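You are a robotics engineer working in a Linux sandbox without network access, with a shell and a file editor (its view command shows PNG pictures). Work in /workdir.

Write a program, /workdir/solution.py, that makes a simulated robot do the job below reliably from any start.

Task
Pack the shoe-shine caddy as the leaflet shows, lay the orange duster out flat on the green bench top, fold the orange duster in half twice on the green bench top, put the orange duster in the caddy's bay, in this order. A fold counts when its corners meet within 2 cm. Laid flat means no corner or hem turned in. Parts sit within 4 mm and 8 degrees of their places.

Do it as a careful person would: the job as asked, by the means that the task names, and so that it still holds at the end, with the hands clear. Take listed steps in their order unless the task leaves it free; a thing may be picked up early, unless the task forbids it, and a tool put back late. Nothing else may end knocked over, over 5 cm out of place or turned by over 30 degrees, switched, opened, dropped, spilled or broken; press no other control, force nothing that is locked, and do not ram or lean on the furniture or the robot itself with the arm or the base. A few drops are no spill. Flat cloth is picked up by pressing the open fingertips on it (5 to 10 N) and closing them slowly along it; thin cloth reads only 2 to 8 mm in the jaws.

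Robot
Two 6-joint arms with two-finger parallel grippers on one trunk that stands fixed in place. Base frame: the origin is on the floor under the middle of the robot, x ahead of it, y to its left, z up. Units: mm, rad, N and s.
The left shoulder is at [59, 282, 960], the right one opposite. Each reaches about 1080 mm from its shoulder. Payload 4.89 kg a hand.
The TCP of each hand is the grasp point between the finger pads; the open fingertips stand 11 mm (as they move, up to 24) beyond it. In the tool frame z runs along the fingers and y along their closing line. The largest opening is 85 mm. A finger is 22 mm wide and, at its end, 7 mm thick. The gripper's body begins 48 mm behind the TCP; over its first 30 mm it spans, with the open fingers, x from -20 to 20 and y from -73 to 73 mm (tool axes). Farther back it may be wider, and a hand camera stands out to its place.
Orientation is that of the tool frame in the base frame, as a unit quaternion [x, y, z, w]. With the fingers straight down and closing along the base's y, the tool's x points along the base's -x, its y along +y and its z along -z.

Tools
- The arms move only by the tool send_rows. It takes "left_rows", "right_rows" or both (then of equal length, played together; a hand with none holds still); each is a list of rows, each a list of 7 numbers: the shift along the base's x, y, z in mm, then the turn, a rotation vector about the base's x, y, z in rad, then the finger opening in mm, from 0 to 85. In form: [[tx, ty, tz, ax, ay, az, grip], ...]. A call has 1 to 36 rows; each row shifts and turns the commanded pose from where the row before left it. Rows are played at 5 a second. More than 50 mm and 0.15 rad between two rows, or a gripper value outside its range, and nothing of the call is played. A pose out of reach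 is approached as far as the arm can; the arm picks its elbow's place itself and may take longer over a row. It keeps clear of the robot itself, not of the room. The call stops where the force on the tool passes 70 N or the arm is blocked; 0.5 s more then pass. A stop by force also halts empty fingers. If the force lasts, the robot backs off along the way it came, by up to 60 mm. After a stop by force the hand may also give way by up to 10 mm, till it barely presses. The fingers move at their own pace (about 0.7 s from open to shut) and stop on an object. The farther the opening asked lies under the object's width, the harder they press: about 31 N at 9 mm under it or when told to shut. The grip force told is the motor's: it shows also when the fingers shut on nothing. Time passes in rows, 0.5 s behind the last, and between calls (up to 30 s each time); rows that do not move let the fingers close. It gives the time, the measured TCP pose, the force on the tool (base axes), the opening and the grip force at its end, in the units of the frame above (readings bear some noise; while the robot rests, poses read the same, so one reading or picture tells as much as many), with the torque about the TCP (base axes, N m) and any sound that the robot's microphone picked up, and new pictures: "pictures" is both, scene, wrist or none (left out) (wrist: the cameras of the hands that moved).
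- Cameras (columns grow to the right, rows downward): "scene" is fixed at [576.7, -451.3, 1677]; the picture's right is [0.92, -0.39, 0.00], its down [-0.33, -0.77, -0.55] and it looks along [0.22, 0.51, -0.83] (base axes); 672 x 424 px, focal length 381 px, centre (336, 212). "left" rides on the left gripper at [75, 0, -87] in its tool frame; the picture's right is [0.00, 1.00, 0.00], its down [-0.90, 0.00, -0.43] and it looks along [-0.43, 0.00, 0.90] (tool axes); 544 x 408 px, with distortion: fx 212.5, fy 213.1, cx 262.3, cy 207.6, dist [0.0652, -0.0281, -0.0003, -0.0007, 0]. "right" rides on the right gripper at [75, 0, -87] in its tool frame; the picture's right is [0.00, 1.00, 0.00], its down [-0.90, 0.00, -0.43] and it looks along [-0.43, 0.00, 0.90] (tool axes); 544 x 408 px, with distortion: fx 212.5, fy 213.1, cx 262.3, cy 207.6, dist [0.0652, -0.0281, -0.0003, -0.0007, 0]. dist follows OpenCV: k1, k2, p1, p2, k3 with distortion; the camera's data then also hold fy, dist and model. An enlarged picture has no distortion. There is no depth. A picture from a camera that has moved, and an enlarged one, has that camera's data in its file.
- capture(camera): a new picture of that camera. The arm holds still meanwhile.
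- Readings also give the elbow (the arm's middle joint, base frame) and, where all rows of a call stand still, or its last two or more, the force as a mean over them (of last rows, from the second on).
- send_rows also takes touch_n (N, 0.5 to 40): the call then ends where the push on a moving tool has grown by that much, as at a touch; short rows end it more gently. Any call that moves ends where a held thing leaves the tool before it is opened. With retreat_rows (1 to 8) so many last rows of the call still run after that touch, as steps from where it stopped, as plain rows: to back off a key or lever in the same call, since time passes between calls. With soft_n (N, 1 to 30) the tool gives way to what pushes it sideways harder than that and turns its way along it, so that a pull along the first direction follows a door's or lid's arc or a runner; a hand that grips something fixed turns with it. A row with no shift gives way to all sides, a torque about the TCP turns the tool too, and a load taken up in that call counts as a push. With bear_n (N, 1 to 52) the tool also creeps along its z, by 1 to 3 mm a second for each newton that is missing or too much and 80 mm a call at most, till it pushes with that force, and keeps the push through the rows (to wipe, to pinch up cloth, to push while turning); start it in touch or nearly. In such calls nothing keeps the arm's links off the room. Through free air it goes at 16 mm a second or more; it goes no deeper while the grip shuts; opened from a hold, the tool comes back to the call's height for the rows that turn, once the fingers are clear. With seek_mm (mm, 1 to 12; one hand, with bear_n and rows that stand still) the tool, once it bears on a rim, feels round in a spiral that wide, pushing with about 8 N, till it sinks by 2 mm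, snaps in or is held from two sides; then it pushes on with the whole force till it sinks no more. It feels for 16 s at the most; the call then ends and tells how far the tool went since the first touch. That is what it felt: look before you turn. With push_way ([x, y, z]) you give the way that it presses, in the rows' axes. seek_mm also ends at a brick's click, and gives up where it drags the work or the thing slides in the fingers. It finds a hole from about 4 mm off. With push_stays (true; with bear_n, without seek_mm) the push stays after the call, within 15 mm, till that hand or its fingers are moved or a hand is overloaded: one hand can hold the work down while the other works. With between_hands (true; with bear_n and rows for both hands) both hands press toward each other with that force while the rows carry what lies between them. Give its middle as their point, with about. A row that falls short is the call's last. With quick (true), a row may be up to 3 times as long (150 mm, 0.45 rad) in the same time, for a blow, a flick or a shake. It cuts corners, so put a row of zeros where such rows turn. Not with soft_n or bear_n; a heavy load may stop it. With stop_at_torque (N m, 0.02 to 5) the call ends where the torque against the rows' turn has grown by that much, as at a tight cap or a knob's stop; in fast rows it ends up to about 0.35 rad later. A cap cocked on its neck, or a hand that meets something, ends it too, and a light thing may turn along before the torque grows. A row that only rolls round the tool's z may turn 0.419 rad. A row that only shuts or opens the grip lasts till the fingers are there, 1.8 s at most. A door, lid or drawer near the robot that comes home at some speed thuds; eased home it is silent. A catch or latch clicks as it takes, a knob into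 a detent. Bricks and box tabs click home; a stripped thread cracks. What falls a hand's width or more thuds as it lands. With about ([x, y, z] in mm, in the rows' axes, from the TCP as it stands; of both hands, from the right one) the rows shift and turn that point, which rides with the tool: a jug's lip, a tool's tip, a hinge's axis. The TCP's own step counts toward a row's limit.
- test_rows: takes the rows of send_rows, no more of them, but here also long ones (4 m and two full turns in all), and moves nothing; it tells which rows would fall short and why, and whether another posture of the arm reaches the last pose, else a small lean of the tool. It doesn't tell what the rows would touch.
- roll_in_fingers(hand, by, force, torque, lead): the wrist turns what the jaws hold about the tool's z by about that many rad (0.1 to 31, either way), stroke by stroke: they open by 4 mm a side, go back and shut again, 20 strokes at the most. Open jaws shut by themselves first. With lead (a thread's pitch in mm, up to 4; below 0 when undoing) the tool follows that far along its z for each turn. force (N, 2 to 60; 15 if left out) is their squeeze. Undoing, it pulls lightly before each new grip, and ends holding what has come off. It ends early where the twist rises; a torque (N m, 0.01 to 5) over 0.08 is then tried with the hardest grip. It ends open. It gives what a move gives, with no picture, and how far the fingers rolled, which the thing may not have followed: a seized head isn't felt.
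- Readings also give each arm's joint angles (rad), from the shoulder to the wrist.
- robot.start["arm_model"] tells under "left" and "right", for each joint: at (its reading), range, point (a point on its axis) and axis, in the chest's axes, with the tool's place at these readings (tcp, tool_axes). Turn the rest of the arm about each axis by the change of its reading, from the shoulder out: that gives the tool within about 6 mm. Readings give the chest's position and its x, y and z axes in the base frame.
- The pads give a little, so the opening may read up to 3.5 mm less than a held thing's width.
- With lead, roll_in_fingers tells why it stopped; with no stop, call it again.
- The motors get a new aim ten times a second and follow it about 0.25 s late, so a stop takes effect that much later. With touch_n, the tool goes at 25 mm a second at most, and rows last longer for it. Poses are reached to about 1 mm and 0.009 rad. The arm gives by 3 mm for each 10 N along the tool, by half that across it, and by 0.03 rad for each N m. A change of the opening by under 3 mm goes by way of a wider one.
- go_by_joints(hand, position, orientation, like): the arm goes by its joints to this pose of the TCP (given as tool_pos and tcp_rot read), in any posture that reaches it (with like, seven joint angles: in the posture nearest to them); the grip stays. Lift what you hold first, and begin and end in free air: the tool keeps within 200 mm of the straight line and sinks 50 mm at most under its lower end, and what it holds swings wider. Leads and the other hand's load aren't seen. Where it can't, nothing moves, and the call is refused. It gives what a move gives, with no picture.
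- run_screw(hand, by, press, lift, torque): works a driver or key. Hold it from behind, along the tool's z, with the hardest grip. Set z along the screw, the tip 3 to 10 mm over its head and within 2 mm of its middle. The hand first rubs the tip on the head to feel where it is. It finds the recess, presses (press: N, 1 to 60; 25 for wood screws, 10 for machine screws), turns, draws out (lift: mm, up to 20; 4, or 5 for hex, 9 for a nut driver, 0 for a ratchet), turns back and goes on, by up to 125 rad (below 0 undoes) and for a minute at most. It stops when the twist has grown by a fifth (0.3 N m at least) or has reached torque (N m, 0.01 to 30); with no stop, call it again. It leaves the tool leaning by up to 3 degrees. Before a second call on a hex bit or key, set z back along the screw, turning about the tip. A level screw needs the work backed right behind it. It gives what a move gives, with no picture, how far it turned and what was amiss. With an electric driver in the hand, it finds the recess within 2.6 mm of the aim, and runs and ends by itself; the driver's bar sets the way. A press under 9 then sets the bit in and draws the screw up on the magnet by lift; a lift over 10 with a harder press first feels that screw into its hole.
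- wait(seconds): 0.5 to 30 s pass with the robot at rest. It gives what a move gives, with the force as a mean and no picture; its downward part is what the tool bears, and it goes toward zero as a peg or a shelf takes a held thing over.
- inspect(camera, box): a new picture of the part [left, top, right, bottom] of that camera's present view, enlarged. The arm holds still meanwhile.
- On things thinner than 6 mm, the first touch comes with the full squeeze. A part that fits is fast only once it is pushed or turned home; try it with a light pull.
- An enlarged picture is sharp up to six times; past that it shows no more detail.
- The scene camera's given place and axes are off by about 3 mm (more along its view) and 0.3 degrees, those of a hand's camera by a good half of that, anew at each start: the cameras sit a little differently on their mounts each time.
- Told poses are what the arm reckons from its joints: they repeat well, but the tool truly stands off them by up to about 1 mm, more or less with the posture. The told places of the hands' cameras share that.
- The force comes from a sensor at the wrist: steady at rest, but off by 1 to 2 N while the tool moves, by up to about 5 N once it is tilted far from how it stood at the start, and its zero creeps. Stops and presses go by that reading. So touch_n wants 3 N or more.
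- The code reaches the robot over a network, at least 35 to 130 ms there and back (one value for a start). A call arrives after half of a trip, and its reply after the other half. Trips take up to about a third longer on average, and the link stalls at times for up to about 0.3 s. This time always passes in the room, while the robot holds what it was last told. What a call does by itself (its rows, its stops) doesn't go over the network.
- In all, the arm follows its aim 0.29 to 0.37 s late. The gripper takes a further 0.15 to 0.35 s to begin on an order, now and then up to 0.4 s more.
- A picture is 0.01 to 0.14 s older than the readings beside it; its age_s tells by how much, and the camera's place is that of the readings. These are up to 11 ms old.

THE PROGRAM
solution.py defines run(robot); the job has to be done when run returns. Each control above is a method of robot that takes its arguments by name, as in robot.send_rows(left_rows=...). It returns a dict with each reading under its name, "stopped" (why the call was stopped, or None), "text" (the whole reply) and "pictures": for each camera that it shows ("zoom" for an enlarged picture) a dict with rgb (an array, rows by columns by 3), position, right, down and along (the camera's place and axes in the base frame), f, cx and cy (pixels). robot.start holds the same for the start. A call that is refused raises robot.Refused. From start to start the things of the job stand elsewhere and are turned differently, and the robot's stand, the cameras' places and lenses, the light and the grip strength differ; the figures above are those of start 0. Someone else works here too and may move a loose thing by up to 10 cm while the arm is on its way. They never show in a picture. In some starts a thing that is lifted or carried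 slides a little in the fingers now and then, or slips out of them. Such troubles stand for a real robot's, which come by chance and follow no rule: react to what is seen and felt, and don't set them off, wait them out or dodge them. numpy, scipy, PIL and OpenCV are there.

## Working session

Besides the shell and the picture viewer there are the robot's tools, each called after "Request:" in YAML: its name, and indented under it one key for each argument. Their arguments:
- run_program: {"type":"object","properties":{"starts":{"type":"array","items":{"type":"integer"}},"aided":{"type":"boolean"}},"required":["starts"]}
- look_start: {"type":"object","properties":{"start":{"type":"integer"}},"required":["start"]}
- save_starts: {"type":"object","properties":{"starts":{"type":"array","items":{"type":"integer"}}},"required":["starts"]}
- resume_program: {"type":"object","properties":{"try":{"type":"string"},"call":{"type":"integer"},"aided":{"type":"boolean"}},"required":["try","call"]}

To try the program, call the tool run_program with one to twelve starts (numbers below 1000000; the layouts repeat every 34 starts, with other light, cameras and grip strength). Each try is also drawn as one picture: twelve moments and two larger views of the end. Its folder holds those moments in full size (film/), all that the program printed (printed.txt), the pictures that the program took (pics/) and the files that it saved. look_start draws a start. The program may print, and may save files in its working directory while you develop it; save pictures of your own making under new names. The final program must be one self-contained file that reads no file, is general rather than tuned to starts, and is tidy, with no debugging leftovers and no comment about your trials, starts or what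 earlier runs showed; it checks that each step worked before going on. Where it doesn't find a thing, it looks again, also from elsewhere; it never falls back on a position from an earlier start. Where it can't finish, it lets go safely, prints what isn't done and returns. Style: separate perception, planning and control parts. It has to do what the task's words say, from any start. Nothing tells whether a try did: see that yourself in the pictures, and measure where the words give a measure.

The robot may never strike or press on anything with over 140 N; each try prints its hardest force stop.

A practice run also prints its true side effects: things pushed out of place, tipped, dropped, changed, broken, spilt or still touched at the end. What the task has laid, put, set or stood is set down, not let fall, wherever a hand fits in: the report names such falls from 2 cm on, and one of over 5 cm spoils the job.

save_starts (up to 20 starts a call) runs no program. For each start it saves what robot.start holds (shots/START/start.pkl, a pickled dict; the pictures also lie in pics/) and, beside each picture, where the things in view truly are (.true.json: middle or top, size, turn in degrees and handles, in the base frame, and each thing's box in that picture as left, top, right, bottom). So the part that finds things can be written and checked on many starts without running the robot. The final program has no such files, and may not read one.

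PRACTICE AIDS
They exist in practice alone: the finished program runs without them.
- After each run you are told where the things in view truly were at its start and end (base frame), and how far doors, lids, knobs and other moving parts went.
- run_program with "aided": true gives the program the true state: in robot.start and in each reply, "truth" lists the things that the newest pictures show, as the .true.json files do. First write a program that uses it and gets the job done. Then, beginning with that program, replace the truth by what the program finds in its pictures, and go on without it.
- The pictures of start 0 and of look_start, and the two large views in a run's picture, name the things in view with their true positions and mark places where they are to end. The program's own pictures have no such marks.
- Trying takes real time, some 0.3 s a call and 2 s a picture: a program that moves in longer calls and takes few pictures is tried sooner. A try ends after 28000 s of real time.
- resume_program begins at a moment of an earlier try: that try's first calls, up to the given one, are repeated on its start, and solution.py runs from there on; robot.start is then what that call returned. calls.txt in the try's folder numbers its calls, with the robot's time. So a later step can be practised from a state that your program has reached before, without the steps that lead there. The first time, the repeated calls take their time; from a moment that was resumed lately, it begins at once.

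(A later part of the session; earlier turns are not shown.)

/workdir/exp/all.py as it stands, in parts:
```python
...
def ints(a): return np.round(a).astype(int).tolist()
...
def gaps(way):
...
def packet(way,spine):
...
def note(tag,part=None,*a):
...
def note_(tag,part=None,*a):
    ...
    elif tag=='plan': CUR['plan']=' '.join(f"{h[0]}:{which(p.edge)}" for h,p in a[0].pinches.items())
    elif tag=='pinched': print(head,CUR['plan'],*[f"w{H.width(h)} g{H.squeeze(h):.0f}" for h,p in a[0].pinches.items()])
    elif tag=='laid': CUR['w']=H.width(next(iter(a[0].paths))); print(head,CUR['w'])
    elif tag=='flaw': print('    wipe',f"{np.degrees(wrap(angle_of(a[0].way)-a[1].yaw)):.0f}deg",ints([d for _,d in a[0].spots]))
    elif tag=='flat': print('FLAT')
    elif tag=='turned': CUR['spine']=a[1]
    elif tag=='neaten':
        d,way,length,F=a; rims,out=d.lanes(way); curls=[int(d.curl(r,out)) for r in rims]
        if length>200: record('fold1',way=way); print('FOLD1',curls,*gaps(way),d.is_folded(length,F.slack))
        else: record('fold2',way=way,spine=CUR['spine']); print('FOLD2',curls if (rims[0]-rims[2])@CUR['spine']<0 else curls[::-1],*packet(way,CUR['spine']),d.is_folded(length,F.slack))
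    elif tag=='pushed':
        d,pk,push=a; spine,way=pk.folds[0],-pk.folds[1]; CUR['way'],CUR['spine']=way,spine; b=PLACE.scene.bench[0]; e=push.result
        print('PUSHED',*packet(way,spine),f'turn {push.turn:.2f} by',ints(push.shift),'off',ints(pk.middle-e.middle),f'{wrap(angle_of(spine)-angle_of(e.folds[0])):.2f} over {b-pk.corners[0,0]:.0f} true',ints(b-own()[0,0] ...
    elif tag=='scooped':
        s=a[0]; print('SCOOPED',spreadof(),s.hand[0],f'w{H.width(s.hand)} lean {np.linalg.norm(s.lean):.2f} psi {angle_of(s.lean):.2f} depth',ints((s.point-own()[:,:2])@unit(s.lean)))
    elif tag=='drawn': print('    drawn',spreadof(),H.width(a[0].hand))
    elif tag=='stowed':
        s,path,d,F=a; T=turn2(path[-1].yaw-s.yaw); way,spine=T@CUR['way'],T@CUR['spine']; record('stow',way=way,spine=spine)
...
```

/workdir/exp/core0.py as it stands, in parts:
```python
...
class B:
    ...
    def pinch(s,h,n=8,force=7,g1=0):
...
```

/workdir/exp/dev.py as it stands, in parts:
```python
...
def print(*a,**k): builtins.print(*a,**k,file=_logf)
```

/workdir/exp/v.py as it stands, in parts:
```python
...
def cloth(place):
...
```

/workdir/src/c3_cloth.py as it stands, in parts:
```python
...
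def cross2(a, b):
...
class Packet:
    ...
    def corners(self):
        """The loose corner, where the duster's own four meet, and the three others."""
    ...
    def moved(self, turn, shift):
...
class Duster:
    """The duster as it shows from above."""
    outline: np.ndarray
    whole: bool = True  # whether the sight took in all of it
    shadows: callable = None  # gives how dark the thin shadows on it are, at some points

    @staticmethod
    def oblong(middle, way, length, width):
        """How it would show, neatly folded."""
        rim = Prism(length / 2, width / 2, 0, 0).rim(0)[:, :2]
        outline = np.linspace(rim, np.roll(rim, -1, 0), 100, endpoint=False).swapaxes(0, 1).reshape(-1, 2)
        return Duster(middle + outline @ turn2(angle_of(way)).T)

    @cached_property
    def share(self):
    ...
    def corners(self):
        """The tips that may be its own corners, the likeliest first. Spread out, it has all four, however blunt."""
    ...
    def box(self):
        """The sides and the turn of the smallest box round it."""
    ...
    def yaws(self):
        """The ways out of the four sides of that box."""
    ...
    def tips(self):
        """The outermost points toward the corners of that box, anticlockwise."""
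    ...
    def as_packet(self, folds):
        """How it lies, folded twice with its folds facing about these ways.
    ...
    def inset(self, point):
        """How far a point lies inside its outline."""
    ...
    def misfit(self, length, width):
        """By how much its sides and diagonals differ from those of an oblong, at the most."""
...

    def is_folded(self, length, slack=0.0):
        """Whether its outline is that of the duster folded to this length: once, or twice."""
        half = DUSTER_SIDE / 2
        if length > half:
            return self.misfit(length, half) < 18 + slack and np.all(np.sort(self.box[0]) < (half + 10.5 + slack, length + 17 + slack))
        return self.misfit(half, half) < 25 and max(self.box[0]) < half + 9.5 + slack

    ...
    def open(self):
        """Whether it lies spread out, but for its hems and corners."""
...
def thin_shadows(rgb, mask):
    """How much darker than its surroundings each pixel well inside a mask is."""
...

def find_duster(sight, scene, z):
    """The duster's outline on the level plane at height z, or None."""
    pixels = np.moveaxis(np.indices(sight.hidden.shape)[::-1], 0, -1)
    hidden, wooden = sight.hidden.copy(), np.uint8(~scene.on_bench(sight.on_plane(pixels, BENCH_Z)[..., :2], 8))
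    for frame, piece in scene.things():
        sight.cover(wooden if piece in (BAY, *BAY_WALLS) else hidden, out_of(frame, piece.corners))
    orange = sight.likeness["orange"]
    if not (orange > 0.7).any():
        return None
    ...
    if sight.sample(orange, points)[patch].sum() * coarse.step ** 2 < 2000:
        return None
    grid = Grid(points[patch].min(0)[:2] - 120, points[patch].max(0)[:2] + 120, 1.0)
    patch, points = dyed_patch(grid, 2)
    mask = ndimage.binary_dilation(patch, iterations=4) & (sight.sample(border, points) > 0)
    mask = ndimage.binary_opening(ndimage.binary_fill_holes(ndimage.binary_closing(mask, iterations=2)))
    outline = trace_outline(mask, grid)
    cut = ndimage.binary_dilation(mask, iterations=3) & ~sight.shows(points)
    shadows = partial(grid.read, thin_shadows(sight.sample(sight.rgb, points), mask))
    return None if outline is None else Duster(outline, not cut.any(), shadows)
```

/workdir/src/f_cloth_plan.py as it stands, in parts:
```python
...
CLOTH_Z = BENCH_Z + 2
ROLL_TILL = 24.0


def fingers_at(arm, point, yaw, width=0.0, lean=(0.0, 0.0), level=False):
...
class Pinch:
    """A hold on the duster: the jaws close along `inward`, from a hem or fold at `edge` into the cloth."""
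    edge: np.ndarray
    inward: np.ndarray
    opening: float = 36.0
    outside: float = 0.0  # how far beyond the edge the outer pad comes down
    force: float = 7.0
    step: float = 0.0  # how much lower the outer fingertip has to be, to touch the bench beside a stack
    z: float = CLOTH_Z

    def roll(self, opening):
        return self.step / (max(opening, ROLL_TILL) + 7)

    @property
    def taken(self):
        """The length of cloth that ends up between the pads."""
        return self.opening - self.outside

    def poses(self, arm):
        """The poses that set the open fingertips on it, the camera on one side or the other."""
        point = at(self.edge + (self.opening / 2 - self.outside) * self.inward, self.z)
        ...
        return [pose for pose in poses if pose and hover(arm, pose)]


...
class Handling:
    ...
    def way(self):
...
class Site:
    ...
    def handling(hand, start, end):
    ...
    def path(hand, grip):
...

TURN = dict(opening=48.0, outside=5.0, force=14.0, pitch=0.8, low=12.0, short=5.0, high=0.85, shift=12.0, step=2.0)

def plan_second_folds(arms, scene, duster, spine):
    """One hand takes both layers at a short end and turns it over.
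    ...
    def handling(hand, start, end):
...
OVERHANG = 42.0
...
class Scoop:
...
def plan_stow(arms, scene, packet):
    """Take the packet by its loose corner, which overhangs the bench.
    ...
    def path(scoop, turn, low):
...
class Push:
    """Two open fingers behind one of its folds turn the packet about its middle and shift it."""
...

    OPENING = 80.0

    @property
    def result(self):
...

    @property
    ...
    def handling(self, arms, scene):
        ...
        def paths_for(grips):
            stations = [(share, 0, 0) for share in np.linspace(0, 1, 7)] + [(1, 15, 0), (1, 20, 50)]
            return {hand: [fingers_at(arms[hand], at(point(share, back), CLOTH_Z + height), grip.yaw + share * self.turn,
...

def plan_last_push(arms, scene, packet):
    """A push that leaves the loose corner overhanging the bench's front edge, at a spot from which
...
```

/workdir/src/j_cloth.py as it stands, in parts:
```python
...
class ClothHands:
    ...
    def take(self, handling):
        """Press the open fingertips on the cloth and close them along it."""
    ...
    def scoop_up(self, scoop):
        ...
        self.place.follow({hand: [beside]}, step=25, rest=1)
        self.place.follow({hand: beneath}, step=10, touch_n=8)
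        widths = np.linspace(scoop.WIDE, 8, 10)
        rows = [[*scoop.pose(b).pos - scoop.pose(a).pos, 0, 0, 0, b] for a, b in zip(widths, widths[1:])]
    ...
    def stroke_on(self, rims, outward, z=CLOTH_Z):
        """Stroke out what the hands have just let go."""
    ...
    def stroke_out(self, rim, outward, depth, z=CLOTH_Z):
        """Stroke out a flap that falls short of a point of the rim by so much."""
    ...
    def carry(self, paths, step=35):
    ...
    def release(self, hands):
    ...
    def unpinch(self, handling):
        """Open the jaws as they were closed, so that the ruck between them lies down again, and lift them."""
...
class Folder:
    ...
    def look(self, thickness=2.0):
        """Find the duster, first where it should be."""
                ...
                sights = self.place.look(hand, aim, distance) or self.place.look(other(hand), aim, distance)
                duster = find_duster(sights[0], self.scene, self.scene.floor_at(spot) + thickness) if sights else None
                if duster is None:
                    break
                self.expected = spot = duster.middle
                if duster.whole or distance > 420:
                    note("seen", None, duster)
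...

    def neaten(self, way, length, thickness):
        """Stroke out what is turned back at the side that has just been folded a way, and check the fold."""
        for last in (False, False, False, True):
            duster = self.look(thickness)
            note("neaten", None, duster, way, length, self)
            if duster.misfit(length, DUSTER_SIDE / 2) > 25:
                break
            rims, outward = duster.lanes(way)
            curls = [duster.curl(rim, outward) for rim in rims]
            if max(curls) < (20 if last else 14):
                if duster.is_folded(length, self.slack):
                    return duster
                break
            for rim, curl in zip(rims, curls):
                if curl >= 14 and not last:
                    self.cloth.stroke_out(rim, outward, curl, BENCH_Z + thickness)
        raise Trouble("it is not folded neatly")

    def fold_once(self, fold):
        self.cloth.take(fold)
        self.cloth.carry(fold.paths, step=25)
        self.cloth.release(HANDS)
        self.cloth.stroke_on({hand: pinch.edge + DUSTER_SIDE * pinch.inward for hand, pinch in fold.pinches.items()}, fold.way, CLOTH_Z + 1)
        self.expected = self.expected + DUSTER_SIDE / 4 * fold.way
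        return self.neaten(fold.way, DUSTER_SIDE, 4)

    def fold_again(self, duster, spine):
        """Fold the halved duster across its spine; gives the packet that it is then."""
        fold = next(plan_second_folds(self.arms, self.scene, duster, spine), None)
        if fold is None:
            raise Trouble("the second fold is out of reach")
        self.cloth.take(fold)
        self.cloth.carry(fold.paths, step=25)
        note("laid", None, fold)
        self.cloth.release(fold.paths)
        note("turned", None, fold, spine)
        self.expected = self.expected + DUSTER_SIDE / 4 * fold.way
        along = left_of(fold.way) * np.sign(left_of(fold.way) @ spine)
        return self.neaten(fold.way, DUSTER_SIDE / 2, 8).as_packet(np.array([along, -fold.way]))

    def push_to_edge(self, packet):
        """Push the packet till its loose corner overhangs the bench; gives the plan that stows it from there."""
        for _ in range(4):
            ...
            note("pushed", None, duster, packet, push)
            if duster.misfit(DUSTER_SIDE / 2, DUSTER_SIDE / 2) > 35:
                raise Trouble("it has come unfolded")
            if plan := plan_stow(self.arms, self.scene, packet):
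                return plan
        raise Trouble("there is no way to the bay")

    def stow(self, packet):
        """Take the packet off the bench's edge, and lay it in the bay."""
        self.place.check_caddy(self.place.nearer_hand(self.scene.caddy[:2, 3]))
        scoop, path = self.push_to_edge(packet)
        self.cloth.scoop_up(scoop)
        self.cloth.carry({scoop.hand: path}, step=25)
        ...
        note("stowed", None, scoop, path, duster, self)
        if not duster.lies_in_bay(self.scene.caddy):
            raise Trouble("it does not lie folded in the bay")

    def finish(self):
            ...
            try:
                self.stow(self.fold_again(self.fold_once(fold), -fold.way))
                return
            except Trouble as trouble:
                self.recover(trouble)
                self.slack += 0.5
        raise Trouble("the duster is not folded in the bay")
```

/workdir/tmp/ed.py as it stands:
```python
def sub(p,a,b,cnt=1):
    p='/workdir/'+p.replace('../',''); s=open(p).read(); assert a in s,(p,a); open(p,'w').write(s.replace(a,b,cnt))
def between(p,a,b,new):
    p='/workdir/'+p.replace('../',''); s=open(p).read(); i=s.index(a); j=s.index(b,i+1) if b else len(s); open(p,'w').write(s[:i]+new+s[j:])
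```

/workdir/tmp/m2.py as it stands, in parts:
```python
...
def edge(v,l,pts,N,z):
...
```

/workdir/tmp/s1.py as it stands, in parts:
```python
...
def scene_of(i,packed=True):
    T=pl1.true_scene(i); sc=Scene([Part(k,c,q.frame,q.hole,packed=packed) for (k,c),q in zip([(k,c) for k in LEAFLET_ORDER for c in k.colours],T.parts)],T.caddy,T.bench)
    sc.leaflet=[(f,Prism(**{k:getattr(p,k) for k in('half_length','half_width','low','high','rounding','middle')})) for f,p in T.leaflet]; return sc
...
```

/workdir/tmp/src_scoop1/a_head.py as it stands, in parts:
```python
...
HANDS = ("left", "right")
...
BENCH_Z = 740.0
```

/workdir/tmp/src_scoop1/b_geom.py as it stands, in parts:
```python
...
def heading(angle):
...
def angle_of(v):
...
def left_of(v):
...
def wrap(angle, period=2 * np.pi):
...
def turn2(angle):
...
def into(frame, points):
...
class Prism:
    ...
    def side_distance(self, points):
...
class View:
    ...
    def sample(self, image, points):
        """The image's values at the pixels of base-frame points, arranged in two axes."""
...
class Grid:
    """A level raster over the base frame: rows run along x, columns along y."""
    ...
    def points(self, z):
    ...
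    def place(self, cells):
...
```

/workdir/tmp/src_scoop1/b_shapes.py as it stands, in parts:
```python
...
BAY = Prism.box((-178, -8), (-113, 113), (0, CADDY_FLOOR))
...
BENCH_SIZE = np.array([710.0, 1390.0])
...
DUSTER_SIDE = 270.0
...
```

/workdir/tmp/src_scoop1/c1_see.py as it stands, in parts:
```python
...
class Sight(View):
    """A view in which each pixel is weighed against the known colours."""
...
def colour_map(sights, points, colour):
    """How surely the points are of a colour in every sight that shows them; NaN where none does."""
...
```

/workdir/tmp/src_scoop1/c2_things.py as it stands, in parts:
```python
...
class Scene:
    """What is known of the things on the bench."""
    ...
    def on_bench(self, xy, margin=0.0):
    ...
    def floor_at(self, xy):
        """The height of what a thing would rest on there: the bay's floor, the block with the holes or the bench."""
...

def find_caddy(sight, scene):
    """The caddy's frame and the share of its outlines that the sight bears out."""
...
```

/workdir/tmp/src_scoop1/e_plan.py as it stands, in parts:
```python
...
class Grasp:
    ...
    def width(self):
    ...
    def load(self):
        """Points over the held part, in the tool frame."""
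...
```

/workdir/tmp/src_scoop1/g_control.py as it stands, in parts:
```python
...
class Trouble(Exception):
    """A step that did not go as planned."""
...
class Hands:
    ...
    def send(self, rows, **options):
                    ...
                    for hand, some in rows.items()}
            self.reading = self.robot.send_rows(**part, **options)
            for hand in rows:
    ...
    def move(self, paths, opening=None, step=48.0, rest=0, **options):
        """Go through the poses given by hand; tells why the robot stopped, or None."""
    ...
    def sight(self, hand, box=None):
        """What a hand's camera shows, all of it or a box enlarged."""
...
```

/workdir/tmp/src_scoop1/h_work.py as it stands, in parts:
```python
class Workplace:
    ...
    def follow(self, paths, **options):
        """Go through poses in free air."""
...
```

```bash
cd /workdir/tmp; python3 - <<'E'
from ed import *
sub('src/c2_things.py','''def find_caddy(sight, scene):''','''def find_front_edge(sight, scene):
    """The bench's front right corner, its x made exact if the sight shows a stretch of the front edge."""
    grid = Grid(scene.bench - (20, 0), scene.bench + (20, BENCH_SIZE[1]), 1.0)
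    green = colour_map([sight], grid.points(BENCH_Z), "green")
    lanes = (green[:8] < 0.5).all(0) & (green[-8:] > 0.5).all(0)
    return grid.place((np.median((green[:, lanes] < 0.5).sum(0)) - 0.5, 0)) + (0, 0) if lanes.sum() > 60 else scene.bench


def find_caddy(sight, scene):'''.replace(" + (0, 0) if"," if"))
E
cat > fe.py <<'E'
from s1 import *
import glob,re
for d in sorted(glob.glob('/workdir/runs/110_start*')):
    b=np.array([float(v) for v in re.findall(r'[-\d.]+',open(d+'/dev.txt').readline())[:4]]); true=b[:2]-(355,695)
    L={n:p for n,c,p,t in pickle.load(open(d+'/log.pkl','rb')) if c=='zoom'}; out=[]
    for n,o,t,m in pickle.load(open(d+'/seen.pkl','rb')):
        sc=Scene([],None,true+b[2:]); h='left'
        r=find_front_edge(Sight(L[n],m[h]),sc)
        if r is not sc.bench: out.append(f"{r[0]-true[0]:.1f}"+('*' if o[:,0].min()<true[0] else ''))
    print(d[-3:],b[2],*out)
E
python3 fe.py
```

```text
273 -7.0 -4.5 -4.5 -4.5 -3.5 -4.5* -4.5*
274 1.0 -4.5 -4.5 -4.5 -4.5 -4.5 -5.5 -5.5* -5.5 -4.5 -4.5* -5.5* -5.5*
275 3.0 -5.5 -5.5 -5.5 -5.5 -5.5 -5.5 -5.5 -4.5*
276 1.0 -4.5 -4.5 -4.5 -4.5 -4.5 -4.5 -4.5 -4.5 -4.5 -4.5 -4.5
277 -5.0 -4.5 -5.5 -4.5
278 -5.0 -5.5 -4.5 -4.5* -4.5*
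279 -7.0
281 -3.0 -6.5 -6.5 -5.5
282 1.0 -5.5 -5.5* -5.5* -4.5* -5.5* -5.5
283 -1.0 -5.5 -5.5 -5.5 -4.5* -4.5 -4.5 -5.5* -4.5 -4.5 -5.5 -5.5 -5.5 -5.5 -5.5 -5.5 -4.5
286 -5.0 -4.5 -4.5 -4.5
289 -1.0 -5.5 -4.5* -8.5 -8.5
```

```bash
cd /workdir; for a in "274 136 141" "277 161 167" "286 94 99" "289 108 113" "282 112 117" "278 131 138"; do set -- $a; echo == $1; python3 tmp/tr.py 110_start$1 $2 $3 | sed -E "s/send_rows //; s/np.float64//g; s/array//g; s/\.0([],])/\1/g; s/stopped in row ([0-9]+)[^[]*l \[/STOP\1 l [/" | cut -c1-260; done
```

```text
== 274
136 {'l': (3, ([ -1.,  -1., -40.]), (48.0))} {} None l [673.3, 278.7, 788.3] F[0.1, -0.2, -0.2] w48.3 [[599, 304, 749], [598, 318, 748], [751, 541, 743], [734, 534, 760]]
137 {'l': (3, ([ -0.,   1., -22.]), (48.0))} {'touch_n': 10} None l [672.6, 280.9, 766] F[0.2, -0.2, 0] w48.3 [[599, 304, 749], [598, 318, 748], [751, 541, 743], [734, 534, 760]]
138 {'l': (4, ([0., 0., 0.]), (48.0))} {'bear_n': 14.0} None l [672.9, 281.2, 761.5] F[-6, 2.2, 16] w49.6 [[599, 304, 749], [598, 318, 748], [751, 541, 743], [734, 534, 760]]
139 {'l': (11, ([10., 17.,  3.]), (9.0))} {'bear_n': 14.0} None l [683.9, 295, 765.3] F[-2.3, -4.1, 15.1] w8.0 [[625, 288, 771], [621, 308, 756], [750, 538, 743], [733, 531, 760]]
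140 {'l': (1, ([0., 0., 0.]), (0.0))} {} None l [684.2, 295.5, 765.4] F[-0.4, -3.5, 14.5] w3.2 [[642, 291, 782], [624, 316, 757], [750, 538, 743], [733, 531, 760]]
141 {'l': (18, ([106., 180.,   5.]), (0.0))} {} None l [789.1, 476.5, 763.8] F[0.3, 0.1, -1.1] w2.4 [[743, 518, 767], [670, 430, 748], [750, 538, 742], [731, 532, 757]]
== 277
161 {'l': (3, ([ -0.,   1., -40.]), (48.0))} {} None l [645.3, 233.5, 787.6] F[0, -0.5, -0.1] w48.5 [[716, 496, 744], [715, 469, 743], [571, 260, 751], [573, 266, 750]]
162 {'l': (3, ([  0.,  -0., -21.]), (48.0))} {'touch_n': 10} None l [645.7, 233.3, 766.5] F[0, -0.5, 0.4] w48.5 [[716, 496, 744], [715, 469, 743], [571, 260, 751], [573, 266, 750]]
163 {'l': (4, ([0., 0., 0.]), (48.0))} {'bear_n': 14.0} None l [645.8, 233.2, 761.5] F[-4.1, 1.2, 15.6] w49.2 [[716, 496, 744], [715, 469, 743], [571, 260, 751], [573, 266, 750]]
164 {'l': (11, ([10., 17.,  3.]), (9.0))} {'bear_n': 14.0} None l [656.1, 248.7, 765.1] F[-1.3, -4.2, 14.5] w8.1 [[714, 493, 744], [713, 466, 743], [603, 253, 789], [599, 260, 750]]
165 {'l': (1, ([0., 0., 0.]), (0.0))} {} None l [656.1, 248.7, 765.1] F[-1.8, -4, 14.8] w8.1 [[714, 493, 744], [713, 466, 743], [603, 253, 789], [599, 260, 750]]
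166 {'l': (4, ([0., 0., 2.]), (0.0))} {} None l [656.1, 249.2, 765.2] F[-1.1, -2.6, 12.6] w3.7 [[714, 492, 744], [713, 465, 744], [601, 249, 782], [604, 252, 751]]
167 {'l': (18, ([108., 176.,   6.]), (0.0))} {} None l [764.1, 426.1, 767.3] F[2.9, -0.2, 3.6] w3.0 [[714, 491, 744], [714, 466, 743], [719, 443, 799], [710, 420, 776]]
== 286
94 {'l': (3, ([  0.,  -1., -40.]), (48.0))} {} None l [665.3, 281.8, 787.4] F[0, -0.3, 0] w48.1 [[697, 550, 741], [589, 310, 746], [589, 300, 743], [690, 545, 744]]
95 {'l': (3, ([ -0.,   0., -21.]), (48.0))} {'touch_n': 10} None l [663.4, 281.7, 765.9] F[0.2, 0.1, -0.1] w48.1 [[697, 550, 741], [589, 310, 746], [589, 300, 743], [690, 545, 744]]
96 {'l': (4, ([0., 0., 0.]), (48.0))} {'bear_n': 14.0} None l [663.6, 282.4, 762.7] F[-5.8, 0.4, 15.6] w48.7 [[697, 550, 741], [589, 310, 746], [589, 300, 743], [690, 545, 744]]
97 {'l': (11, ([ 8., 18.,  3.]), (9.0))} {'bear_n': 14.0} None l [672.6, 298, 765.8] F[-1.9, -4.6, 15.1] w8.8 [[696, 549, 741], [620, 290, 741], [610, 286, 756], [690, 544, 744]]
98 {'l': (1, ([0., 0., 0.]), (0.0))} {} None l [672.9, 297.9, 766] F[-1.7, -3.5, 14.7] w2.3 [[696, 549, 741], [619, 290, 741], [610, 291, 743], [690, 544, 744]]
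99 {'l': (18, ([ 81., 188.,   5.]), (0.0))} {} None l [753.3, 487.2, 768.3] F[-2.2, -4.2, 14.8] w2.3 [[700, 553, 741], [700, 493, 782], [691, 519, 773], [694, 549, 743]]
== 289
108 {'l': (3, ([ -0.,   0., -40.]), (48.0))} {} None l [547.2, 333.9, 788.1] F[-0.1, -0.2, -0.1] w47.5 [[613, 587, 758], [622, 592, 741], [470, 362, 742], [485, 361, 759]]
109 {'l': (3, ([ -0.,  -0., -22.]), (48.0))} {'touch_n': 10} None l [546.7, 334.1, 765.8] F[-0.3, 0.1, -0.4] w47.5 [[613, 587, 758], [622, 592, 741], [470, 362, 742], [485, 361, 759]]
110 {'l': (4, ([0., 0., 0.]), (48.0))} {'bear_n': 14.0} None l [546.5, 334, 761.9] F[-3.6, 0.1, 13.5] w48.3 [[613, 587, 758], [622, 592, 741], [470, 362, 742], [485, 361, 759]]
111 {'l': (11, ([10., 17.,  3.]), (9.0))} {'bear_n': 14.0} None l [557.5, 349.7, 765.3] F[-3, -3.8, 14.1] w11.6 [[612, 584, 758], [622, 589, 741], [503, 357, 770], [516, 365, 774]]
112 {'l': (1, ([0., 0., 0.]), (0.0))} {} None l [557.6, 350.7, 765.4] F[0, -0.3, 9.2] w3.2 [[612, 584, 758], [621, 589, 741], [506, 353, 765], [517, 360, 771]]
113 {'l': (18, ([109., 176.,   5.]), (0.0))} {} None l [665.4, 526.5, 764.9] F[2.1, 1.3, 2.8] w3.2 [[605, 586, 752], [620, 588, 741], [616, 511, 794], [612, 534, 771]]
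== 282
112 {'l': (3, ([ -0.,  -0., -40.]), (48.0))} {} None l [618.8, 292.7, 788.5] F[1.1, -0.6, 0] w48.0 [[700, 550, 741], [544, 321, 741], [543, 325, 747], [695, 541, 743]]
113 {'l': (3, ([ -0.,  -0., -22.]), (48.0))} {'touch_n': 10} None l [618.3, 292, 766.4] F[1.5, -0.2, -0.4] w48.0 [[700, 550, 741], [544, 321, 741], [543, 325, 747], [695, 541, 743]]
114 {'l': (4, ([0., 0., 0.]), (48.0))} {'bear_n': 14.0} None l [618.5, 292, 761.4] F[-2.9, 0.1, 15.2] w49.5 [[700, 550, 741], [544, 321, 741], [543, 325, 747], [695, 541, 743]]
115 {'l': (11, ([11., 16.,  3.]), (9.0))} {'bear_n': 14.0} None l [629.8, 307.6, 764.8] F[-1.6, -2.9, 14.7] w11.3 [[699, 549, 741], [560, 314, 752], [559, 328, 769], [695, 540, 743]]
116 {'l': (1, ([0., 0., 0.]), (0.0))} {} None l [629.7, 307.6, 764.9] F[-1.5, -3.4, 15.3] w6.2 [[700, 549, 741], [558, 314, 745], [556, 323, 762], [695, 540, 743]]
117 {'l': (18, ([117., 170.,   6.]), (0.0))} {} None l [746.5, 478.9, 765] F[0.5, -1.3, 1.1] w5.1 [[699, 549, 741], [691, 514, 775], [692, 529, 764], [693, 541, 743]]
== 278
131 {'l': (3, ([ -1.,  -0., -22.]), (48.0))} {'touch_n': 10} None l [473, 235.6, 766.1] F[0.7, 0.1, 1] w48.3 [[393, 218, 748], [394, 220, 752], [398, 489, 753], [398, 491, 752]]
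132 {'l': (4, ([0., 0., 0.]), (48.0))} {'bear_n': 14.0} None l [472.9, 235.7, 762.2] F[-2.2, 1, 14.8] w49.3 [[393, 218, 748], [394, 220, 751], [398, 489, 753], [398, 491, 752]]
133 {'l': (11, ([ 0., 19.,  3.]), (9.0))} {'bear_n': 14.0} None l [474.1, 255.1, 765.6] F[1.8, -0.7, 6.2] w12.2 [[413, 219, 753], [411, 227, 775], [399, 489, 753], [398, 491, 752]]
134 {'l': (1, ([0., 0., 0.]), (0.0))} {} None l [473.1, 255.3, 765.8] F[2, -0.3, 1.3] w4.4 [[413, 222, 751], [415, 228, 777], [399, 489, 753], [398, 491, 752]]
135 {'l': (4, ([0., 0., 2.]), (0.0))} {} None l [472.7, 255.8, 765.9] F[1.2, 0.4, 3.6] w4.4 [[413, 223, 750], [415, 229, 777], [399, 489, 753], [398, 491, 752]]
136 {'l': (4, ([0., 0., 2.]), (0.0))} {} None l [472.7, 255.6, 765.9] F[0.9, -0.3, 3.2] w4.4 [[413, 223, 750], [415, 229, 777], [399, 489, 753], [398, 491, 752]]
137 {'l': (4, ([0., 0., 2.]), (0.0))} {} None l [472.7, 255.6, 765.7] F[1.2, 0.6, 5.4] w4.4 [[413, 223, 750], [415, 229, 777], [399, 489, 753], [398, 491, 752]]
138 {'l': (18, ([  2., 205.,   5.]), (0.0))} {} None l [474.7, 460.6, 770.1] F[0.7, 1.3, 1.8] w4.1 [[403, 446, 769], [437, 477, 746], [397, 488, 750], [396, 490, 748]]
```

```bash
cd /workdir; cp -r src tmp/src_110; cd tmp; python3 - <<'E'
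from ed import *
# perception
sub('src/c3_cloth.py','''    shadows: callable = None  # gives how dark the thin shadows on it are, at some points
''','''    shadows: callable = None  # gives how dark the thin shadows on it are, at some points
    lines: callable = None  # the same for the faint lines that its edges draw where they lie on it
''')
between('src/c3_cloth.py','''    def is_folded(self, length, slack=0.0):''','''    @property
    def open(self):''','''    def stagger(self, way):
        """How far the top layer's corner lies inside the others, at the tip toward a way."""
        side = (self.tips @ way).argmax()
        outward = heading(self.yaws[[side, (side + 1) % 4]]).T
        near = self.outline[np.linalg.norm(self.outline - self.tips[side], axis=1) < 45]
        apex = (near @ outward.T).max(0) @ outward
        along, depth, slope = np.meshgrid(np.arange(12, 56, 2), np.arange(46), np.arange(-0.24, 0.25, 0.04), indexing="ij")
        lanes = np.stack([along, depth + slope * (along - 6)], -1)
        insets = []
        for axes in (outward, outward[::-1]):
            dark = np.median(self.lines(apex - lanes @ axes), axis=0).max(1)
            insets += list(np.flatnonzero((dark == ndimage.maximum_filter1d(dark, 7)) & (dark > 0.02)))
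        blunt = -self.inset(apex)
        return max(max(insets, default=0) + blunt / 2, 1.8 * blunt)

    def is_halved(self, way, slack):
        """Whether it lies folded once, its corners meeting on the side that faces a way."""
        half = DUSTER_SIDE / 2
        return (self.misfit(DUSTER_SIDE, half) < 16 + slack and np.all(np.sort(self.box[0]) < np.add((half + 9, DUSTER_SIDE + 15), slack))
                and max(self.stagger(way + side * left_of(way)) for side in (-1, 1)) < 21 + slack)

    def is_quartered(self, loose, slack):
        """Whether it lies folded twice, its corners meeting at the tip toward `loose`."""
        half = DUSTER_SIDE / 2
        return self.misfit(half, half) < 25 and max(self.box[0]) < half + 10 + slack and self.stagger(loose) < 17.5 + slack

    def lies_in_bay(self, caddy):
        return BAY.side_distance(into(caddy, np.c_[self.outline, np.zeros(len(self.outline))])).max() < 4

''')
sub('src/c3_cloth.py','''def find_duster(sight, scene, z):''','''def faint_lines(rgb, mask):
    """How much darker than its close neighbours each pixel inside a mask is."""
    light = np.log(rgb[..., :2].sum(2, dtype=np.float32) + 10)
    core = np.float32(ndimage.binary_erosion(mask, iterations=3))
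    fine, coarse = (cv2.GaussianBlur(light * core, (0, 0), blur) / (cv2.GaussianBlur(core, (0, 0), blur) + 1e-6) for blur in (0.8, 2.5))
    return (coarse - fine) * core


def find_duster(sight, scene, z):''')
sub('src/c3_cloth.py','''    shadows = partial(grid.read, thin_shadows(sight.sample(sight.rgb, points), mask))
    return None if outline is None else Duster(outline, not cut.any(), shadows)''','''    marks = (partial(grid.read, find(sight.sample(sight.rgb, points), mask)) for find in (thin_shadows, faint_lines))
    return None if outline is None else Duster(outline, not cut.any(), *marks)''')
# planning
sub('src/f_cloth_plan.py','low=12.0, short=5.0, high=0.85','low=12.0, short=-6.0, high=0.85')
sub('src/f_cloth_plan.py','''    OPENING = 80.0
''','''    OPENING = 80.0
    GIVE = 8.0  # how far the fold gives before the packet follows
''')
sub('src/f_cloth_plan.py','''            stations = [(share, 0, 0) for share in np.linspace(0, 1, 7)] + [(1, 15, 0), (1, 20, 50)]''',
'''            stations = [(share, -self.GIVE, 0) for share in np.linspace(0, 1, 7)] + [(1, 15, 0), (1, 20, 50)]''')
between('src/f_cloth_plan.py','''def plan_last_push(''',None,'''def stows_well(arms, scene, packet):
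    """Whether the packet can be stowed from there, even if it ends a little off."""
    outward = -packet.folds[1, 1]
    errors = ((0.2, -30), (0, -30), (0, 0), (-0.15, 15), (0, 25))
    return all(plan_stow(arms, scene, packet.moved(outward * turn, (0, outward * aside))) for turn, aside in errors)


def plan_last_push(arms, scene, packet):
    """A push that leaves the loose corner overhanging the bench's front edge, ready to be stowed; or None."""
    spine, pushes = packet.folds[0], []
    for lead, aside in itertools.product((0.5, 0.25, 0.0), np.arange(-150, 151, 25)):
        turn = wrap(lead * np.sign(cross2(*packet.folds[::-1])) - angle_of(spine))
        push = Push(packet, spine, turn, np.array([scene.bench[0] - OVERHANG - packet.moved(turn, 0).corners[0, 0], aside]))
        if push.askew < 32 and scene.on_bench(push.result.corners + (OVERHANG + 60, 0), 20).all():
            pushes.append((max(push.askew, 15) - 30 * lead + abs(aside) / 25, push))
    return next((push for _, push in sorted(pushes, key=lambda one: one[0])
                 if stows_well(arms, scene, push.result) and push.handling(arms, scene)), None)


def plan_next_push(arms, scene, packet):
    """The last push, or else one along the bench's edge after which that can be done or is not needed; or None."""
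    if last := plan_last_push(arms, scene, packet):
        return last
    for length in (60, 120, 180, 240):
        push = Push(packet, packet.folds[1], 0.0, -length * packet.folds[1])
        short = push.result.moved(0, 15 * packet.folds[1])
        if (plan_stow(arms, scene, short) or plan_last_push(arms, scene, short)) and push.handling(arms, scene):
            return push
    return None
''')
# the job
sub('src/j_cloth.py','''        self.place.follow({hand: beneath}, step=10, touch_n=8)
''','''        if hands.move({hand: beneath}, step=10, touch_n=8):
            hands.move({hand: [beneath[0], beside, above]}, step=25)
            raise Trouble("the finger does not get past the bench's edge")
''')
sub('src/j_cloth.py','''                duster = find_duster(sights[0], self.scene, self.scene.floor_at(spot) + thickness) if sights else None
                if duster is None:
                    break
''','''                duster = find_duster(sights[0], self.scene, self.scene.floor_at(spot) + thickness) if sights else None
                if duster is None:
                    break
                self.scene.bench = find_front_edge(sights[0], self.scene)
''')
between('src/j_cloth.py','''    def neaten(self, way, length, thickness):''','''    def push_to_edge(self, packet):''','''    def neaten(self, way, length, thickness):
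        """Stroke out what is turned back at the side that has just been folded a way; gives the duster then."""
        for last in (False, False, True):
            duster = self.look(thickness)
            note("neaten", None, duster, way, length, self)
            if duster.misfit(length, DUSTER_SIDE / 2) > 25:
                break
            rims, outward = duster.lanes(way)
            curls = [duster.curl(rim, outward) for rim in rims]
            if max(curls) < (20 if last else 14):
                return duster
            for rim, curl in zip(rims, curls):
                if curl >= 14 and not last:
                    self.cloth.stroke_out(rim, outward, curl, BENCH_Z + thickness)
        raise Trouble("it is not folded neatly")

    def fold_once(self, fold):
        self.cloth.take(fold)
        self.cloth.carry(fold.paths, step=25)
        self.cloth.release(HANDS)
        self.cloth.stroke_on({hand: pinch.edge + DUSTER_SIDE * pinch.inward for hand, pinch in fold.pinches.items()}, fold.way, CLOTH_Z + 1)
        self.expected = self.expected + DUSTER_SIDE / 4 * fold.way

    def take_both_layers(self, spine):
        """Check the first fold, and pinch the halved duster at an end; gives the plan that turns that end over."""
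        for _ in range(3):
            duster = self.neaten(-spine, DUSTER_SIDE, 4)
            if not duster.is_halved(-spine, self.slack):
                raise Trouble("its corners do not meet after the first fold")
            fold = next(plan_second_folds(self.arms, self.scene, duster, spine), None)
            if fold is None:
                raise Trouble("the second fold is out of reach")
            self.cloth.take(fold)
            ((hand, pinch),) = fold.pinches.items()
            if self.hands.width(hand) > BOTH_LAYERS:
                return fold
            self.cloth.unpinch(fold)
            self.cloth.stroke_on({hand: pinch.edge}, -fold.way, CLOTH_Z + 1)
        raise Trouble("the jaws do not get both layers")

    def fold_again(self, spine):
        """Fold the halved duster across its spine; gives the packet that it is then."""
        fold = self.take_both_layers(spine)
        self.cloth.carry(fold.paths, step=25)
        note("laid", None, fold)
        self.cloth.release(fold.paths)
        note("turned", None, fold, spine)
        self.expected = self.expected + DUSTER_SIDE / 4 * fold.way
        along = left_of(fold.way) * np.sign(left_of(fold.way) @ spine)
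        duster = self.neaten(fold.way, DUSTER_SIDE / 2, 8)
        if not duster.is_quartered(fold.way - along, self.slack):
            raise Trouble("its corners do not meet after the second fold")
        return duster.as_packet(np.array([along, -fold.way]))

''')
sub('src/j_cloth.py','''            if duster.misfit(DUSTER_SIDE / 2, DUSTER_SIDE / 2) > 35:
                raise Trouble("it has come unfolded")
            if plan := plan_stow(self.arms, self.scene, packet):
                return plan
''','''            if duster.misfit(DUSTER_SIDE / 2, DUSTER_SIDE / 2) > 35 or max(duster.box[0]) > DUSTER_SIDE / 2 + 16:
                raise Trouble("it has come unfolded")
            if plan := plan_stow(self.arms, self.scene, packet):
                return packet, *plan
''')
sub('src/j_cloth.py','gives the plan that stows it from there."""','gives it, and the plan that stows it from there."""')
sub('src/j_cloth.py','''        scoop, path = self.push_to_edge(packet)
''','''        packet, scoop, path = self.push_to_edge(packet)
''')
sub('src/j_cloth.py','''        if not duster.lies_in_bay(self.scene.caddy):
''','''        loose = -turn2(path[-1].yaw - scoop.yaw) @ packet.inward
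        if not (duster.lies_in_bay(self.scene.caddy) and duster.is_quartered(loose, self.slack + 1)):
''')
sub('src/j_cloth.py','''                self.stow(self.fold_again(self.fold_once(fold), -fold.way))
''','''                self.fold_once(fold)
                self.stow(self.fold_again(-fold.way))
''')
sub('src/j_cloth.py','self.slack += 0.5','self.slack += 0.4')
sub('src/f_cloth_plan.py','''ROLL_TILL = 24.0
''','''ROLL_TILL = 24.0
BOTH_LAYERS = 3.85  # the least that the jaws read on a ruck of the halved duster
''')
sub('exp/all.py','''print('FOLD1',curls,*gaps(way),d.is_folded(length,F.slack))''','''print('FOLD1',curls,*gaps(way),ints([d.stagger(way+s*left_of(way)) for s in(-1,1)]),d.is_halved(way,F.slack))''')
sub('exp/all.py','''*packet(way,CUR['spine']),d.is_folded(length,F.slack))''','''*packet(way,CUR['spine']),f"st {d.stagger(way-CUR['spine']):.0f}",d.is_quartered(way-CUR['spine'],F.slack))''')
E
cd ..; grep -n "STOWED" exp/all.py | cut -c200-; grep -n "'pushed'" -A2 exp/all.py | cut -c1-400; sed -n 1,30p tmp/pl1.py
```

```text
)),'box',ints(d.box[0]),'mis',int(d.misfit(135,135)),'top',R.truth['orange duster']['top_z'],'skew',ints(np.degrees(wrap(d.yaws[0]-yaw_of(F.scene.caddy),np.pi/2))),d.lies_in_bay(F.scene.caddy))
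70:    elif tag=='pushed':
71-        d,pk,push=a; spine,way=pk.folds[0],-pk.folds[1]; CUR['way'],CUR['spine']=way,spine; b=PLACE.scene.bench[0]; e=push.result
72-        print('PUSHED',*packet(way,spine),f'turn {push.turn:.2f} by',ints(push.shift),'off',ints(pk.middle-e.middle),f'{wrap(angle_of(spine)-angle_of(e.folds[0])):.2f} over {b-pk.corners[0,0]:.0f} true',ints(b-own()[0,0]),'z',ints(own()[0,2]-741))
from common import *
import time
exec(load_src('a','b','c','d','e'))
np.set_printoptions(precision=2,suppress=True,linewidth=200)
def true_scene(i):
    T={}
    for j in (i,i+34):
        T.update(truth(j))
    b=np.array(T['green bench top']['top'][:2]); sc=Scene([Part(k,c) for k in LEAFLET_ORDER for c in k.colours])
    sc.bench=b-BENCH_SIZE/2; sc.caddy=frame_at([b[0]-135,b[1]-110,740])
    for p in sc.parts:
        p.hole=p.kind.holes[p.kind.colours.index(p.colour)]
        t=T.get(p.name)
        if t: p.frame=frame_at([*t['centre'][:2],740],np.radians(t['yaw']))
    if 'leaflet' in T:
        t=T['leaflet']; fr=frame_at([*t['centre'][:2],740],np.radians(t['yaw']+90))@frame_at([-96,0,0])
    else: fr=frame_at([b[0]+105,b[1]-60,740])
    sc.leaflet=[(fr @ frame_at(turn=(0, LEAFLET_SLOPE, 0)), Prism.box((0, 90), (-213, 213), (0, 305))),(fr, Prism.box((95, 200), (-213,213), (0, 170)))]
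    return sc
if __name__=='__main__':
  for i in map(int,sys.argv[1:]):
    sc=true_scene(i); s=start(i); arms={h:Arm(s,h) for h in HANDS}; out=[]; t0=time.time()
    while sc.loose:
        p=choose_next(arms,sc,[q for q in sc.loose if q.kind is sc.loose[0].kind])
        o=p.colour[:3]+p.kind.name[-3:]
        if p.frame is None: p.packed=True; out.append(o+'?'); continue
        for leg in range(3):
            tr=TransferPlanner(arms,sc,p).plan()
            if tr is None: o+=' FAIL'; break
            g=tr.pick.grasp; o+=f" {g.hand[0].upper()}{g.pitch:+.1f}/{tr.pick.cost:.0f}+{tr.put.cost:.0f}"+(f" tip{tr.put.tip:.2f}" if tr.put.tip else "")
```

```bash
cd /workdir/tmp; python3 - <<'E'
from ed import *
sub('exp/all.py',"d.lies_in_bay(F.scene.caddy))","f'st {d.stagger(way-spine):.0f}',d.lies_in_bay(F.scene.caddy),d.is_quartered(way-spine,F.slack+1))")
sub('exp/all.py',"print('PUSHED',*packet(way,spine),","print('PUSHED',*packet(way,spine),f'st {d.stagger(way-spine):.0f}',")
sub('tmp/s1.py',"T.caddy,T.bench)","T.caddy,T.bench-(5,0))")
E
grep -n -B6 -A3 "passed its limit" ../runs/110_start286/dev.txt | cut -c1-150; (python3 site4.py 0 1 2 3 4 5 6 7 8 9 > o1.txt & python3 site4.py 10 11 12 13 14 15 16 17 18 19 > o2.txt; wait); cat o1.txt o2.txt
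```

```text
24-[185 412 r780] weighed  [-0.3 -0.2  0.8]
25-[191 426 r826] seen  0.23/0.24 2:0.4 0:0.3 -:0.2 -:0.0 
26-[201 453 r922] pinched  l:0 r:2 w0.0 g4 w2.1 g19
27-duster: it is not in the jaws; looking again
28-[208 468 r953] seen  0.27/0.27 0:0.3 2:0.2 -:0.2 3:0.2 
29-[217 495 r1058] pinched  l:0 r:- w5.7 g30 w2.1 g41
30:      call 218 send_rows stopped in row 6 (left hand): the force on the tool passed its limit at 70 
31:duster: stopped in row 6 (left hand): the force on the tool passed its limit at 70 N (the readings are from after the stop); the commanded pose is 
32-[226 512 r1132] seen  0.30/0.29 -:0.3 2:0.2 0:0.1 -:0.1 
33-[233 531 r1169] pinched  l:- r:2 w3.6 g41 w2.7 g41
34-[242 554 r1226] seen  0.27/0.27 2:0.2 -:0.2 -:0.1 0:0.1 
0 [975 200] site [ 818 -260] 0.25 f1 -1 f2 1 push 0.25 [-66 -25] tip [ 578 -209] l psi -0.29 1.35 turn -0.5 low 34 lean 0.80 1+2s
1 [625   0] site [543 290] -0.25 f1 -1 f2 1 push 0.00 [ 29 116] push 0.25 [-228   75] tip [228 630] l psi -0.79 1.35 turn -1.6 low 34 lean 0.80 4+8s
2 [925 100] site [793 365] -0.5 f1 -1 f2 1 push 0.75 [-156   50] tip [528 555] l psi -0.54 1.35 turn -0.2 low 34 lean 0.80 2+2s
3 [775  50] site [643 315] -0.25 f1 -1 f2 1 push 0.25 [-148   75] tip [378 539] l psi -0.79 1.35 turn 0.0 low 34 lean 0.80 4+5s
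4 [725 100] site [593 365] -0.25 f1 -1 f2 1 push 0.25 [-148   75] tip [328 589] l psi -0.79 1.35 turn 0.0 low 34 lean 0.80 4+5s
5 [875  50] site [768 315] -0.5 f1 -1 f2 1 push 0.50 [-195   75] tip [478 549] l psi -0.79 1.35 turn 0.0 low 34 lean 0.80 2+2s
6 [575 150] site [518 390] -0.25 f1 -1 f2 1 push 0.25 [-223  100] tip [178 639] l psi -0.79 1.35 turn -1.6 low 34 lean 0.80 4+5s
7 [825  50] site [718 315] -0.5 f1 -1 f2 1 push 0.50 [-195   75] tip [428 549] l psi -0.79 1.35 turn 0.0 low 34 lean 0.80 3+2s
8 [925 200] site [ 818 -260] 0.5 f1 -1 f2 1 push 0.00 [-106  -50] tip [ 528 -256] l psi -0.29 1.35 turn -0.5 low 34 lean 0.80 2+3s
9 [625 100] site [543 365] -0.25 f1 -1 f2 1 push 0.25 [-198  100] tip [228 614] l psi -0.79 1.35 turn -1.6 low 34 lean 0.80 4+5s
10 [825 100] site [718 365] -0.5 f1 -1 f2 1 push 0.75 [-181   50] tip [428 555] l psi -0.54 1.35 turn -0.2 low 34 lean 0.80 2+2s
11 [975   0] site [818 240] -0.25 f1 -1 f2 1 push 0.50 [-109   25] tip [578 395] l psi -0.54 1.35 turn -0.2 low 34 lean 0.80 1+2s
12 [575 150] site [493 340] 0.0 f1 -1 f2 1 push 0.00 [  0 120] push 0.00 [-180   50] tip [178 645] l psi -0.79 1.35 turn -1.6 low 34 lean 0.80 9+12s
13 [925 150] site [793 390] -0.5 f1 -1 f2 1 push 0.75 [-156   50] tip [528 580] l psi -0.54 1.35 turn -0.2 low 34 lean 0.80 2+2s
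14 [875 100] site [768 365] -0.5 f1 -1 f2 1 push 0.75 [-181   50] tip [478 555] l psi -0.54 1.35 turn -0.2 low 34 lean 0.80 2+2s
15 [925  50] site [793 315] -0.5 f1 -1 f2 1 push 0.75 [-156   50] tip [528 505] l psi -0.54 1.35 turn -0.2 low 34 lean 0.80 2+2s
16 [775  50] site [643 315] -0.25 f1 -1 f2 1 push 0.25 [-148   75] tip [378 539] l psi -0.79 1.35 turn 0.0 low 34 lean 0.80 4+5s
17 [775 150] site [668 415] -0.5 f1 -1 f2 1 push 0.75 [-181   50] tip [378 605] l psi -0.54 1.35 turn -0.2 low 34 lean 0.80 3+2s
18 [925 100] site [793 365] -0.5 f1 -1 f2 1 push 0.75 [-156   50] tip [528 555] l psi -0.54 1.35 turn -0.2 low 34 lean 0.80 2+2s
19 [825 100] site [718 365] -0.5 f1 -1 f2 1 push 0.75 [-181   50] tip [428 555] l psi -0.54 1.35 turn -0.2 low 34 lean 0.80 3+2s
```

```bash
cd /workdir; python3 tmp/tr.py 110_start286 211 222 | sed -E "s/send_rows //; s/np.float64//g; s/array//g; s/\.0([],])/\1/g; s/stopped in row ([0-9]+)[^[]*l \[/STOP\1 l [/" | cut -c1-330; python3 - <<'E'
import pickle,numpy as np
np.set_printoptions(precision=1,suppress=True,linewidth=200)
H=pickle.load(open('/workdir/runs/110_start286/hist.pkl','rb'))
for n,name,k,r in H:
    if n==217: p={h:np.array(r[h+'_tool_pos']) for h in('left','right')}
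    if n==218:
        print(r['text'][:900])
        a,b=(p[h]+np.cumsum(np.array(k[h+'_rows'])[:,:3],0) for h in('left','right')); print(np.c_[a,b,np.linalg.norm(a-b,axis=1)][:10])
E
cd tmp; python3 sv.py 2 500 110_start286:208,226
```

```text
211 {'l': (3, ([  0.,   0., -40.]), (54.0)), 'r': (3, ([ -0.,  -0., -40.]), (36.0))} {} None l [708.4, 433.2, 787.5] F[0.3, -0.5, -0.4] w54.0 r [757.7, 301.4, 792.2] F[-0.6, 0.8, -0.5] w35.9 [[709, 465, 744], [711, 236, 741], [633, 307, 770], [623, 317, 762]]
212 {'l': (3, ([ -0.,  -0., -22.]), (54.0)), 'r': (3, ([  0.,  -0., -22.]), (36.0))} {'touch_n': 10} None l [708.4, 433.1, 765.3] F[0.3, -0.5, 0.1] w54.0 r [757.5, 301.4, 770.6] F[-1, 0.7, 0.6] w36.3 [[709, 465, 742], [713, 235, 741], [633, 307, 770], [623, 316, 763]]
213 {'l': (4, ([0., 0., 0.]), (54.0)), 'r': (4, ([0., 0., 0.]), (36.0))} {'bear_n': 7.0} None l [708.5, 432.9, 762.7] F[-1.2, -0.5, 7.9] w54.8 r [757.9, 301.3, 767.8] F[-1.4, -0.3, 7.2] w36.3 [[709, 465, 740], [713, 235, 741], [633, 307, 770], [623, 316, 763]]
214 {'l': (8, ([  1., -22.,   4.]), (9.0)), 'r': (8, ([-10.,   9.,   1.]), (9.0))} {'bear_n': 7.0} None l [709.9, 411.6, 766.9] F[-0.1, 2.1, 10] w9.2 r [748.5, 310.8, 768.6] F[0.6, -0.7, 6] w5.2 [[712, 421, 741], [715, 235, 741], [635, 307, 769], [625, 316, 763]]
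215 {'l': (1, ([0., 0., 0.]), (0.0)), 'r': (1, ([0., 0., 0.]), (0.0))} {} None l [710, 411.6, 766.8] F[-0.8, 1.3, 9.8] w5.7 r [748.4, 310.8, 768.6] F[0.8, -0.7, 5.9] w5.2 [[712, 419, 741], [715, 235, 741], [635, 307, 769], [625, 316, 763]]
216 {'l': (4, ([0., 0., 2.]), (0.0)), 'r': (4, ([0., 0., 2.]), (0.0))} {} None l [709.9, 411.5, 767] F[0.3, 1.2, 5.6] w5.7 r [748.8, 311, 768.8] F[-0.4, -0.8, 4.5] w5.2 [[712, 419, 741], [716, 235, 741], [635, 307, 769], [625, 316, 763]]
217 {'l': (4, ([0., 0., 2.]), (0.0)), 'r': (4, ([0., 0., 2.]), (0.0))} {} None l [709.7, 410.9, 767.1] F[0.4, -0.3, 4.1] w5.7 r [748.4, 311.1, 768.9] F[-1, 0, 2.6] w2.1 [[709, 424, 741], [716, 236, 741], [635, 307, 770], [625, 316, 763]]
218 {'l': (25, ([267., -83., 282.]), (0.0)), 'r': (25, ([ 156., -115.,  275.]), (0.0))} {} STOP6 l [715.4, 430, 863.7] F[2.2, 2.7, -4.2] w6.1 r [761.9, 298.9, 864] F[-1.6, 4.7, -1.9] w2.1 [[708, 438, 822], [748, 281, 741], [702, 278, 741], [712, 308, 753]]
219 {'r': (2, ([0., 0., 0.]), (40.0))} {} None r [761, 298.7, 865.4] F[-1.3, 1, -0.4] w39.9 [[707, 442, 823], [751, 282, 741], [704, 273, 741], [707, 305, 746]]
220 {'r': (4, ([ 0.,  0., 60.]), (40.0))} {} None r [761, 298.3, 925.9] F[-1, 1, -0.3] w39.9 [[707, 437, 822], [751, 282, 741], [704, 273, 741], [707, 304, 746]]
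221 {'r': (17, ([-301., -678.,  154.]), (85.0))} {} None r [459.9, -380.2, 1079.2] F[0, 0, 0.1] w85.3 [[708, 441, 823], [751, 282, 741], [705, 272, 741], [706, 304, 745]]
222 {'l': (6, ([  1., -34., -86.]), (0.0))} {} None l [715.2, 396.6, 778] F[-0.1, 1.5, -0.4] w5.2 [[708, 414, 746], [751, 282, 741], [704, 272, 741], [706, 303, 744]]
clock: 496.6
left_tool_pos: [715.4, 430.0, 863.7]
left_tcp_rot: [0.018, 1.0, -0.002, -0.005]
left_force: [2.2, 2.7, -4.2]
left_ft_torque: [-0.05, 0.04, -0.03]
left_gripper_width: 6.1
left_gripper_force: 30.5
left_joint angles: [-0.222, 0.536, 0.0, 1.625, 2.15, 1.569, -0.258]
left_elbow: [273.0, 460.8, 1326.1]
right_tool_pos: [761.9, 298.9, 864.0]
right_tcp_rot: [-0.359, 0.898, 0.106, 0.23]
right_force: [-1.6, 4.7, -1.9]
right_ft_torque: [-0.01, -0.09, 0.0]
right_gripper_width: 2.1
right_gripper_force: 40.6
right_joint angles: [0.644, 1.241, 0.0, 0.511, 2.258, 1.489, -0.094]
right_elbow: [376.9, -173.0, 1097.8]
left joints allow a turn about the tool's z of: [2.793, -3.316]
right joints allow a turn about the tool's z of: [3.142, -2.967]
chest position: [0.9, 0.5, 960.0]
chest axes: [[1.0, -0.0002, -0.0011], [0.0002, 1.0, -0.0004], [0.0011, 0.0004, 1.0]]
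stops so far: 1, the hardest at 70
[[ 709.   422.   795.6  753.1  306.2  797.6  124. ]
 [ 708.3  433.2  824.   757.8  301.3  826.3  140.9]
 [ 713.8  431.6  852.   760.8  298.7  854.3  141. ]
 [ 719.3  430.   880.   763.7  296.   882.3  141.2]
 [ 724.8  428.4  908.   766.7  293.3  910.2  141.5]
 [ 730.3  426.8  936.   769.6  290.6  938.2  141.8]
 [ 735.8  425.2  964.   772.6  287.9  966.2  142.1]
 [ 749.6  420.8  986.5  779.6  281.5  988.4  142.4]
 [ 763.5  416.4 1009.   786.7  275.2 1010.6  143.1]
 [ 777.3  411.9 1031.5  793.7  268.8 1032.8  144.1]]
```

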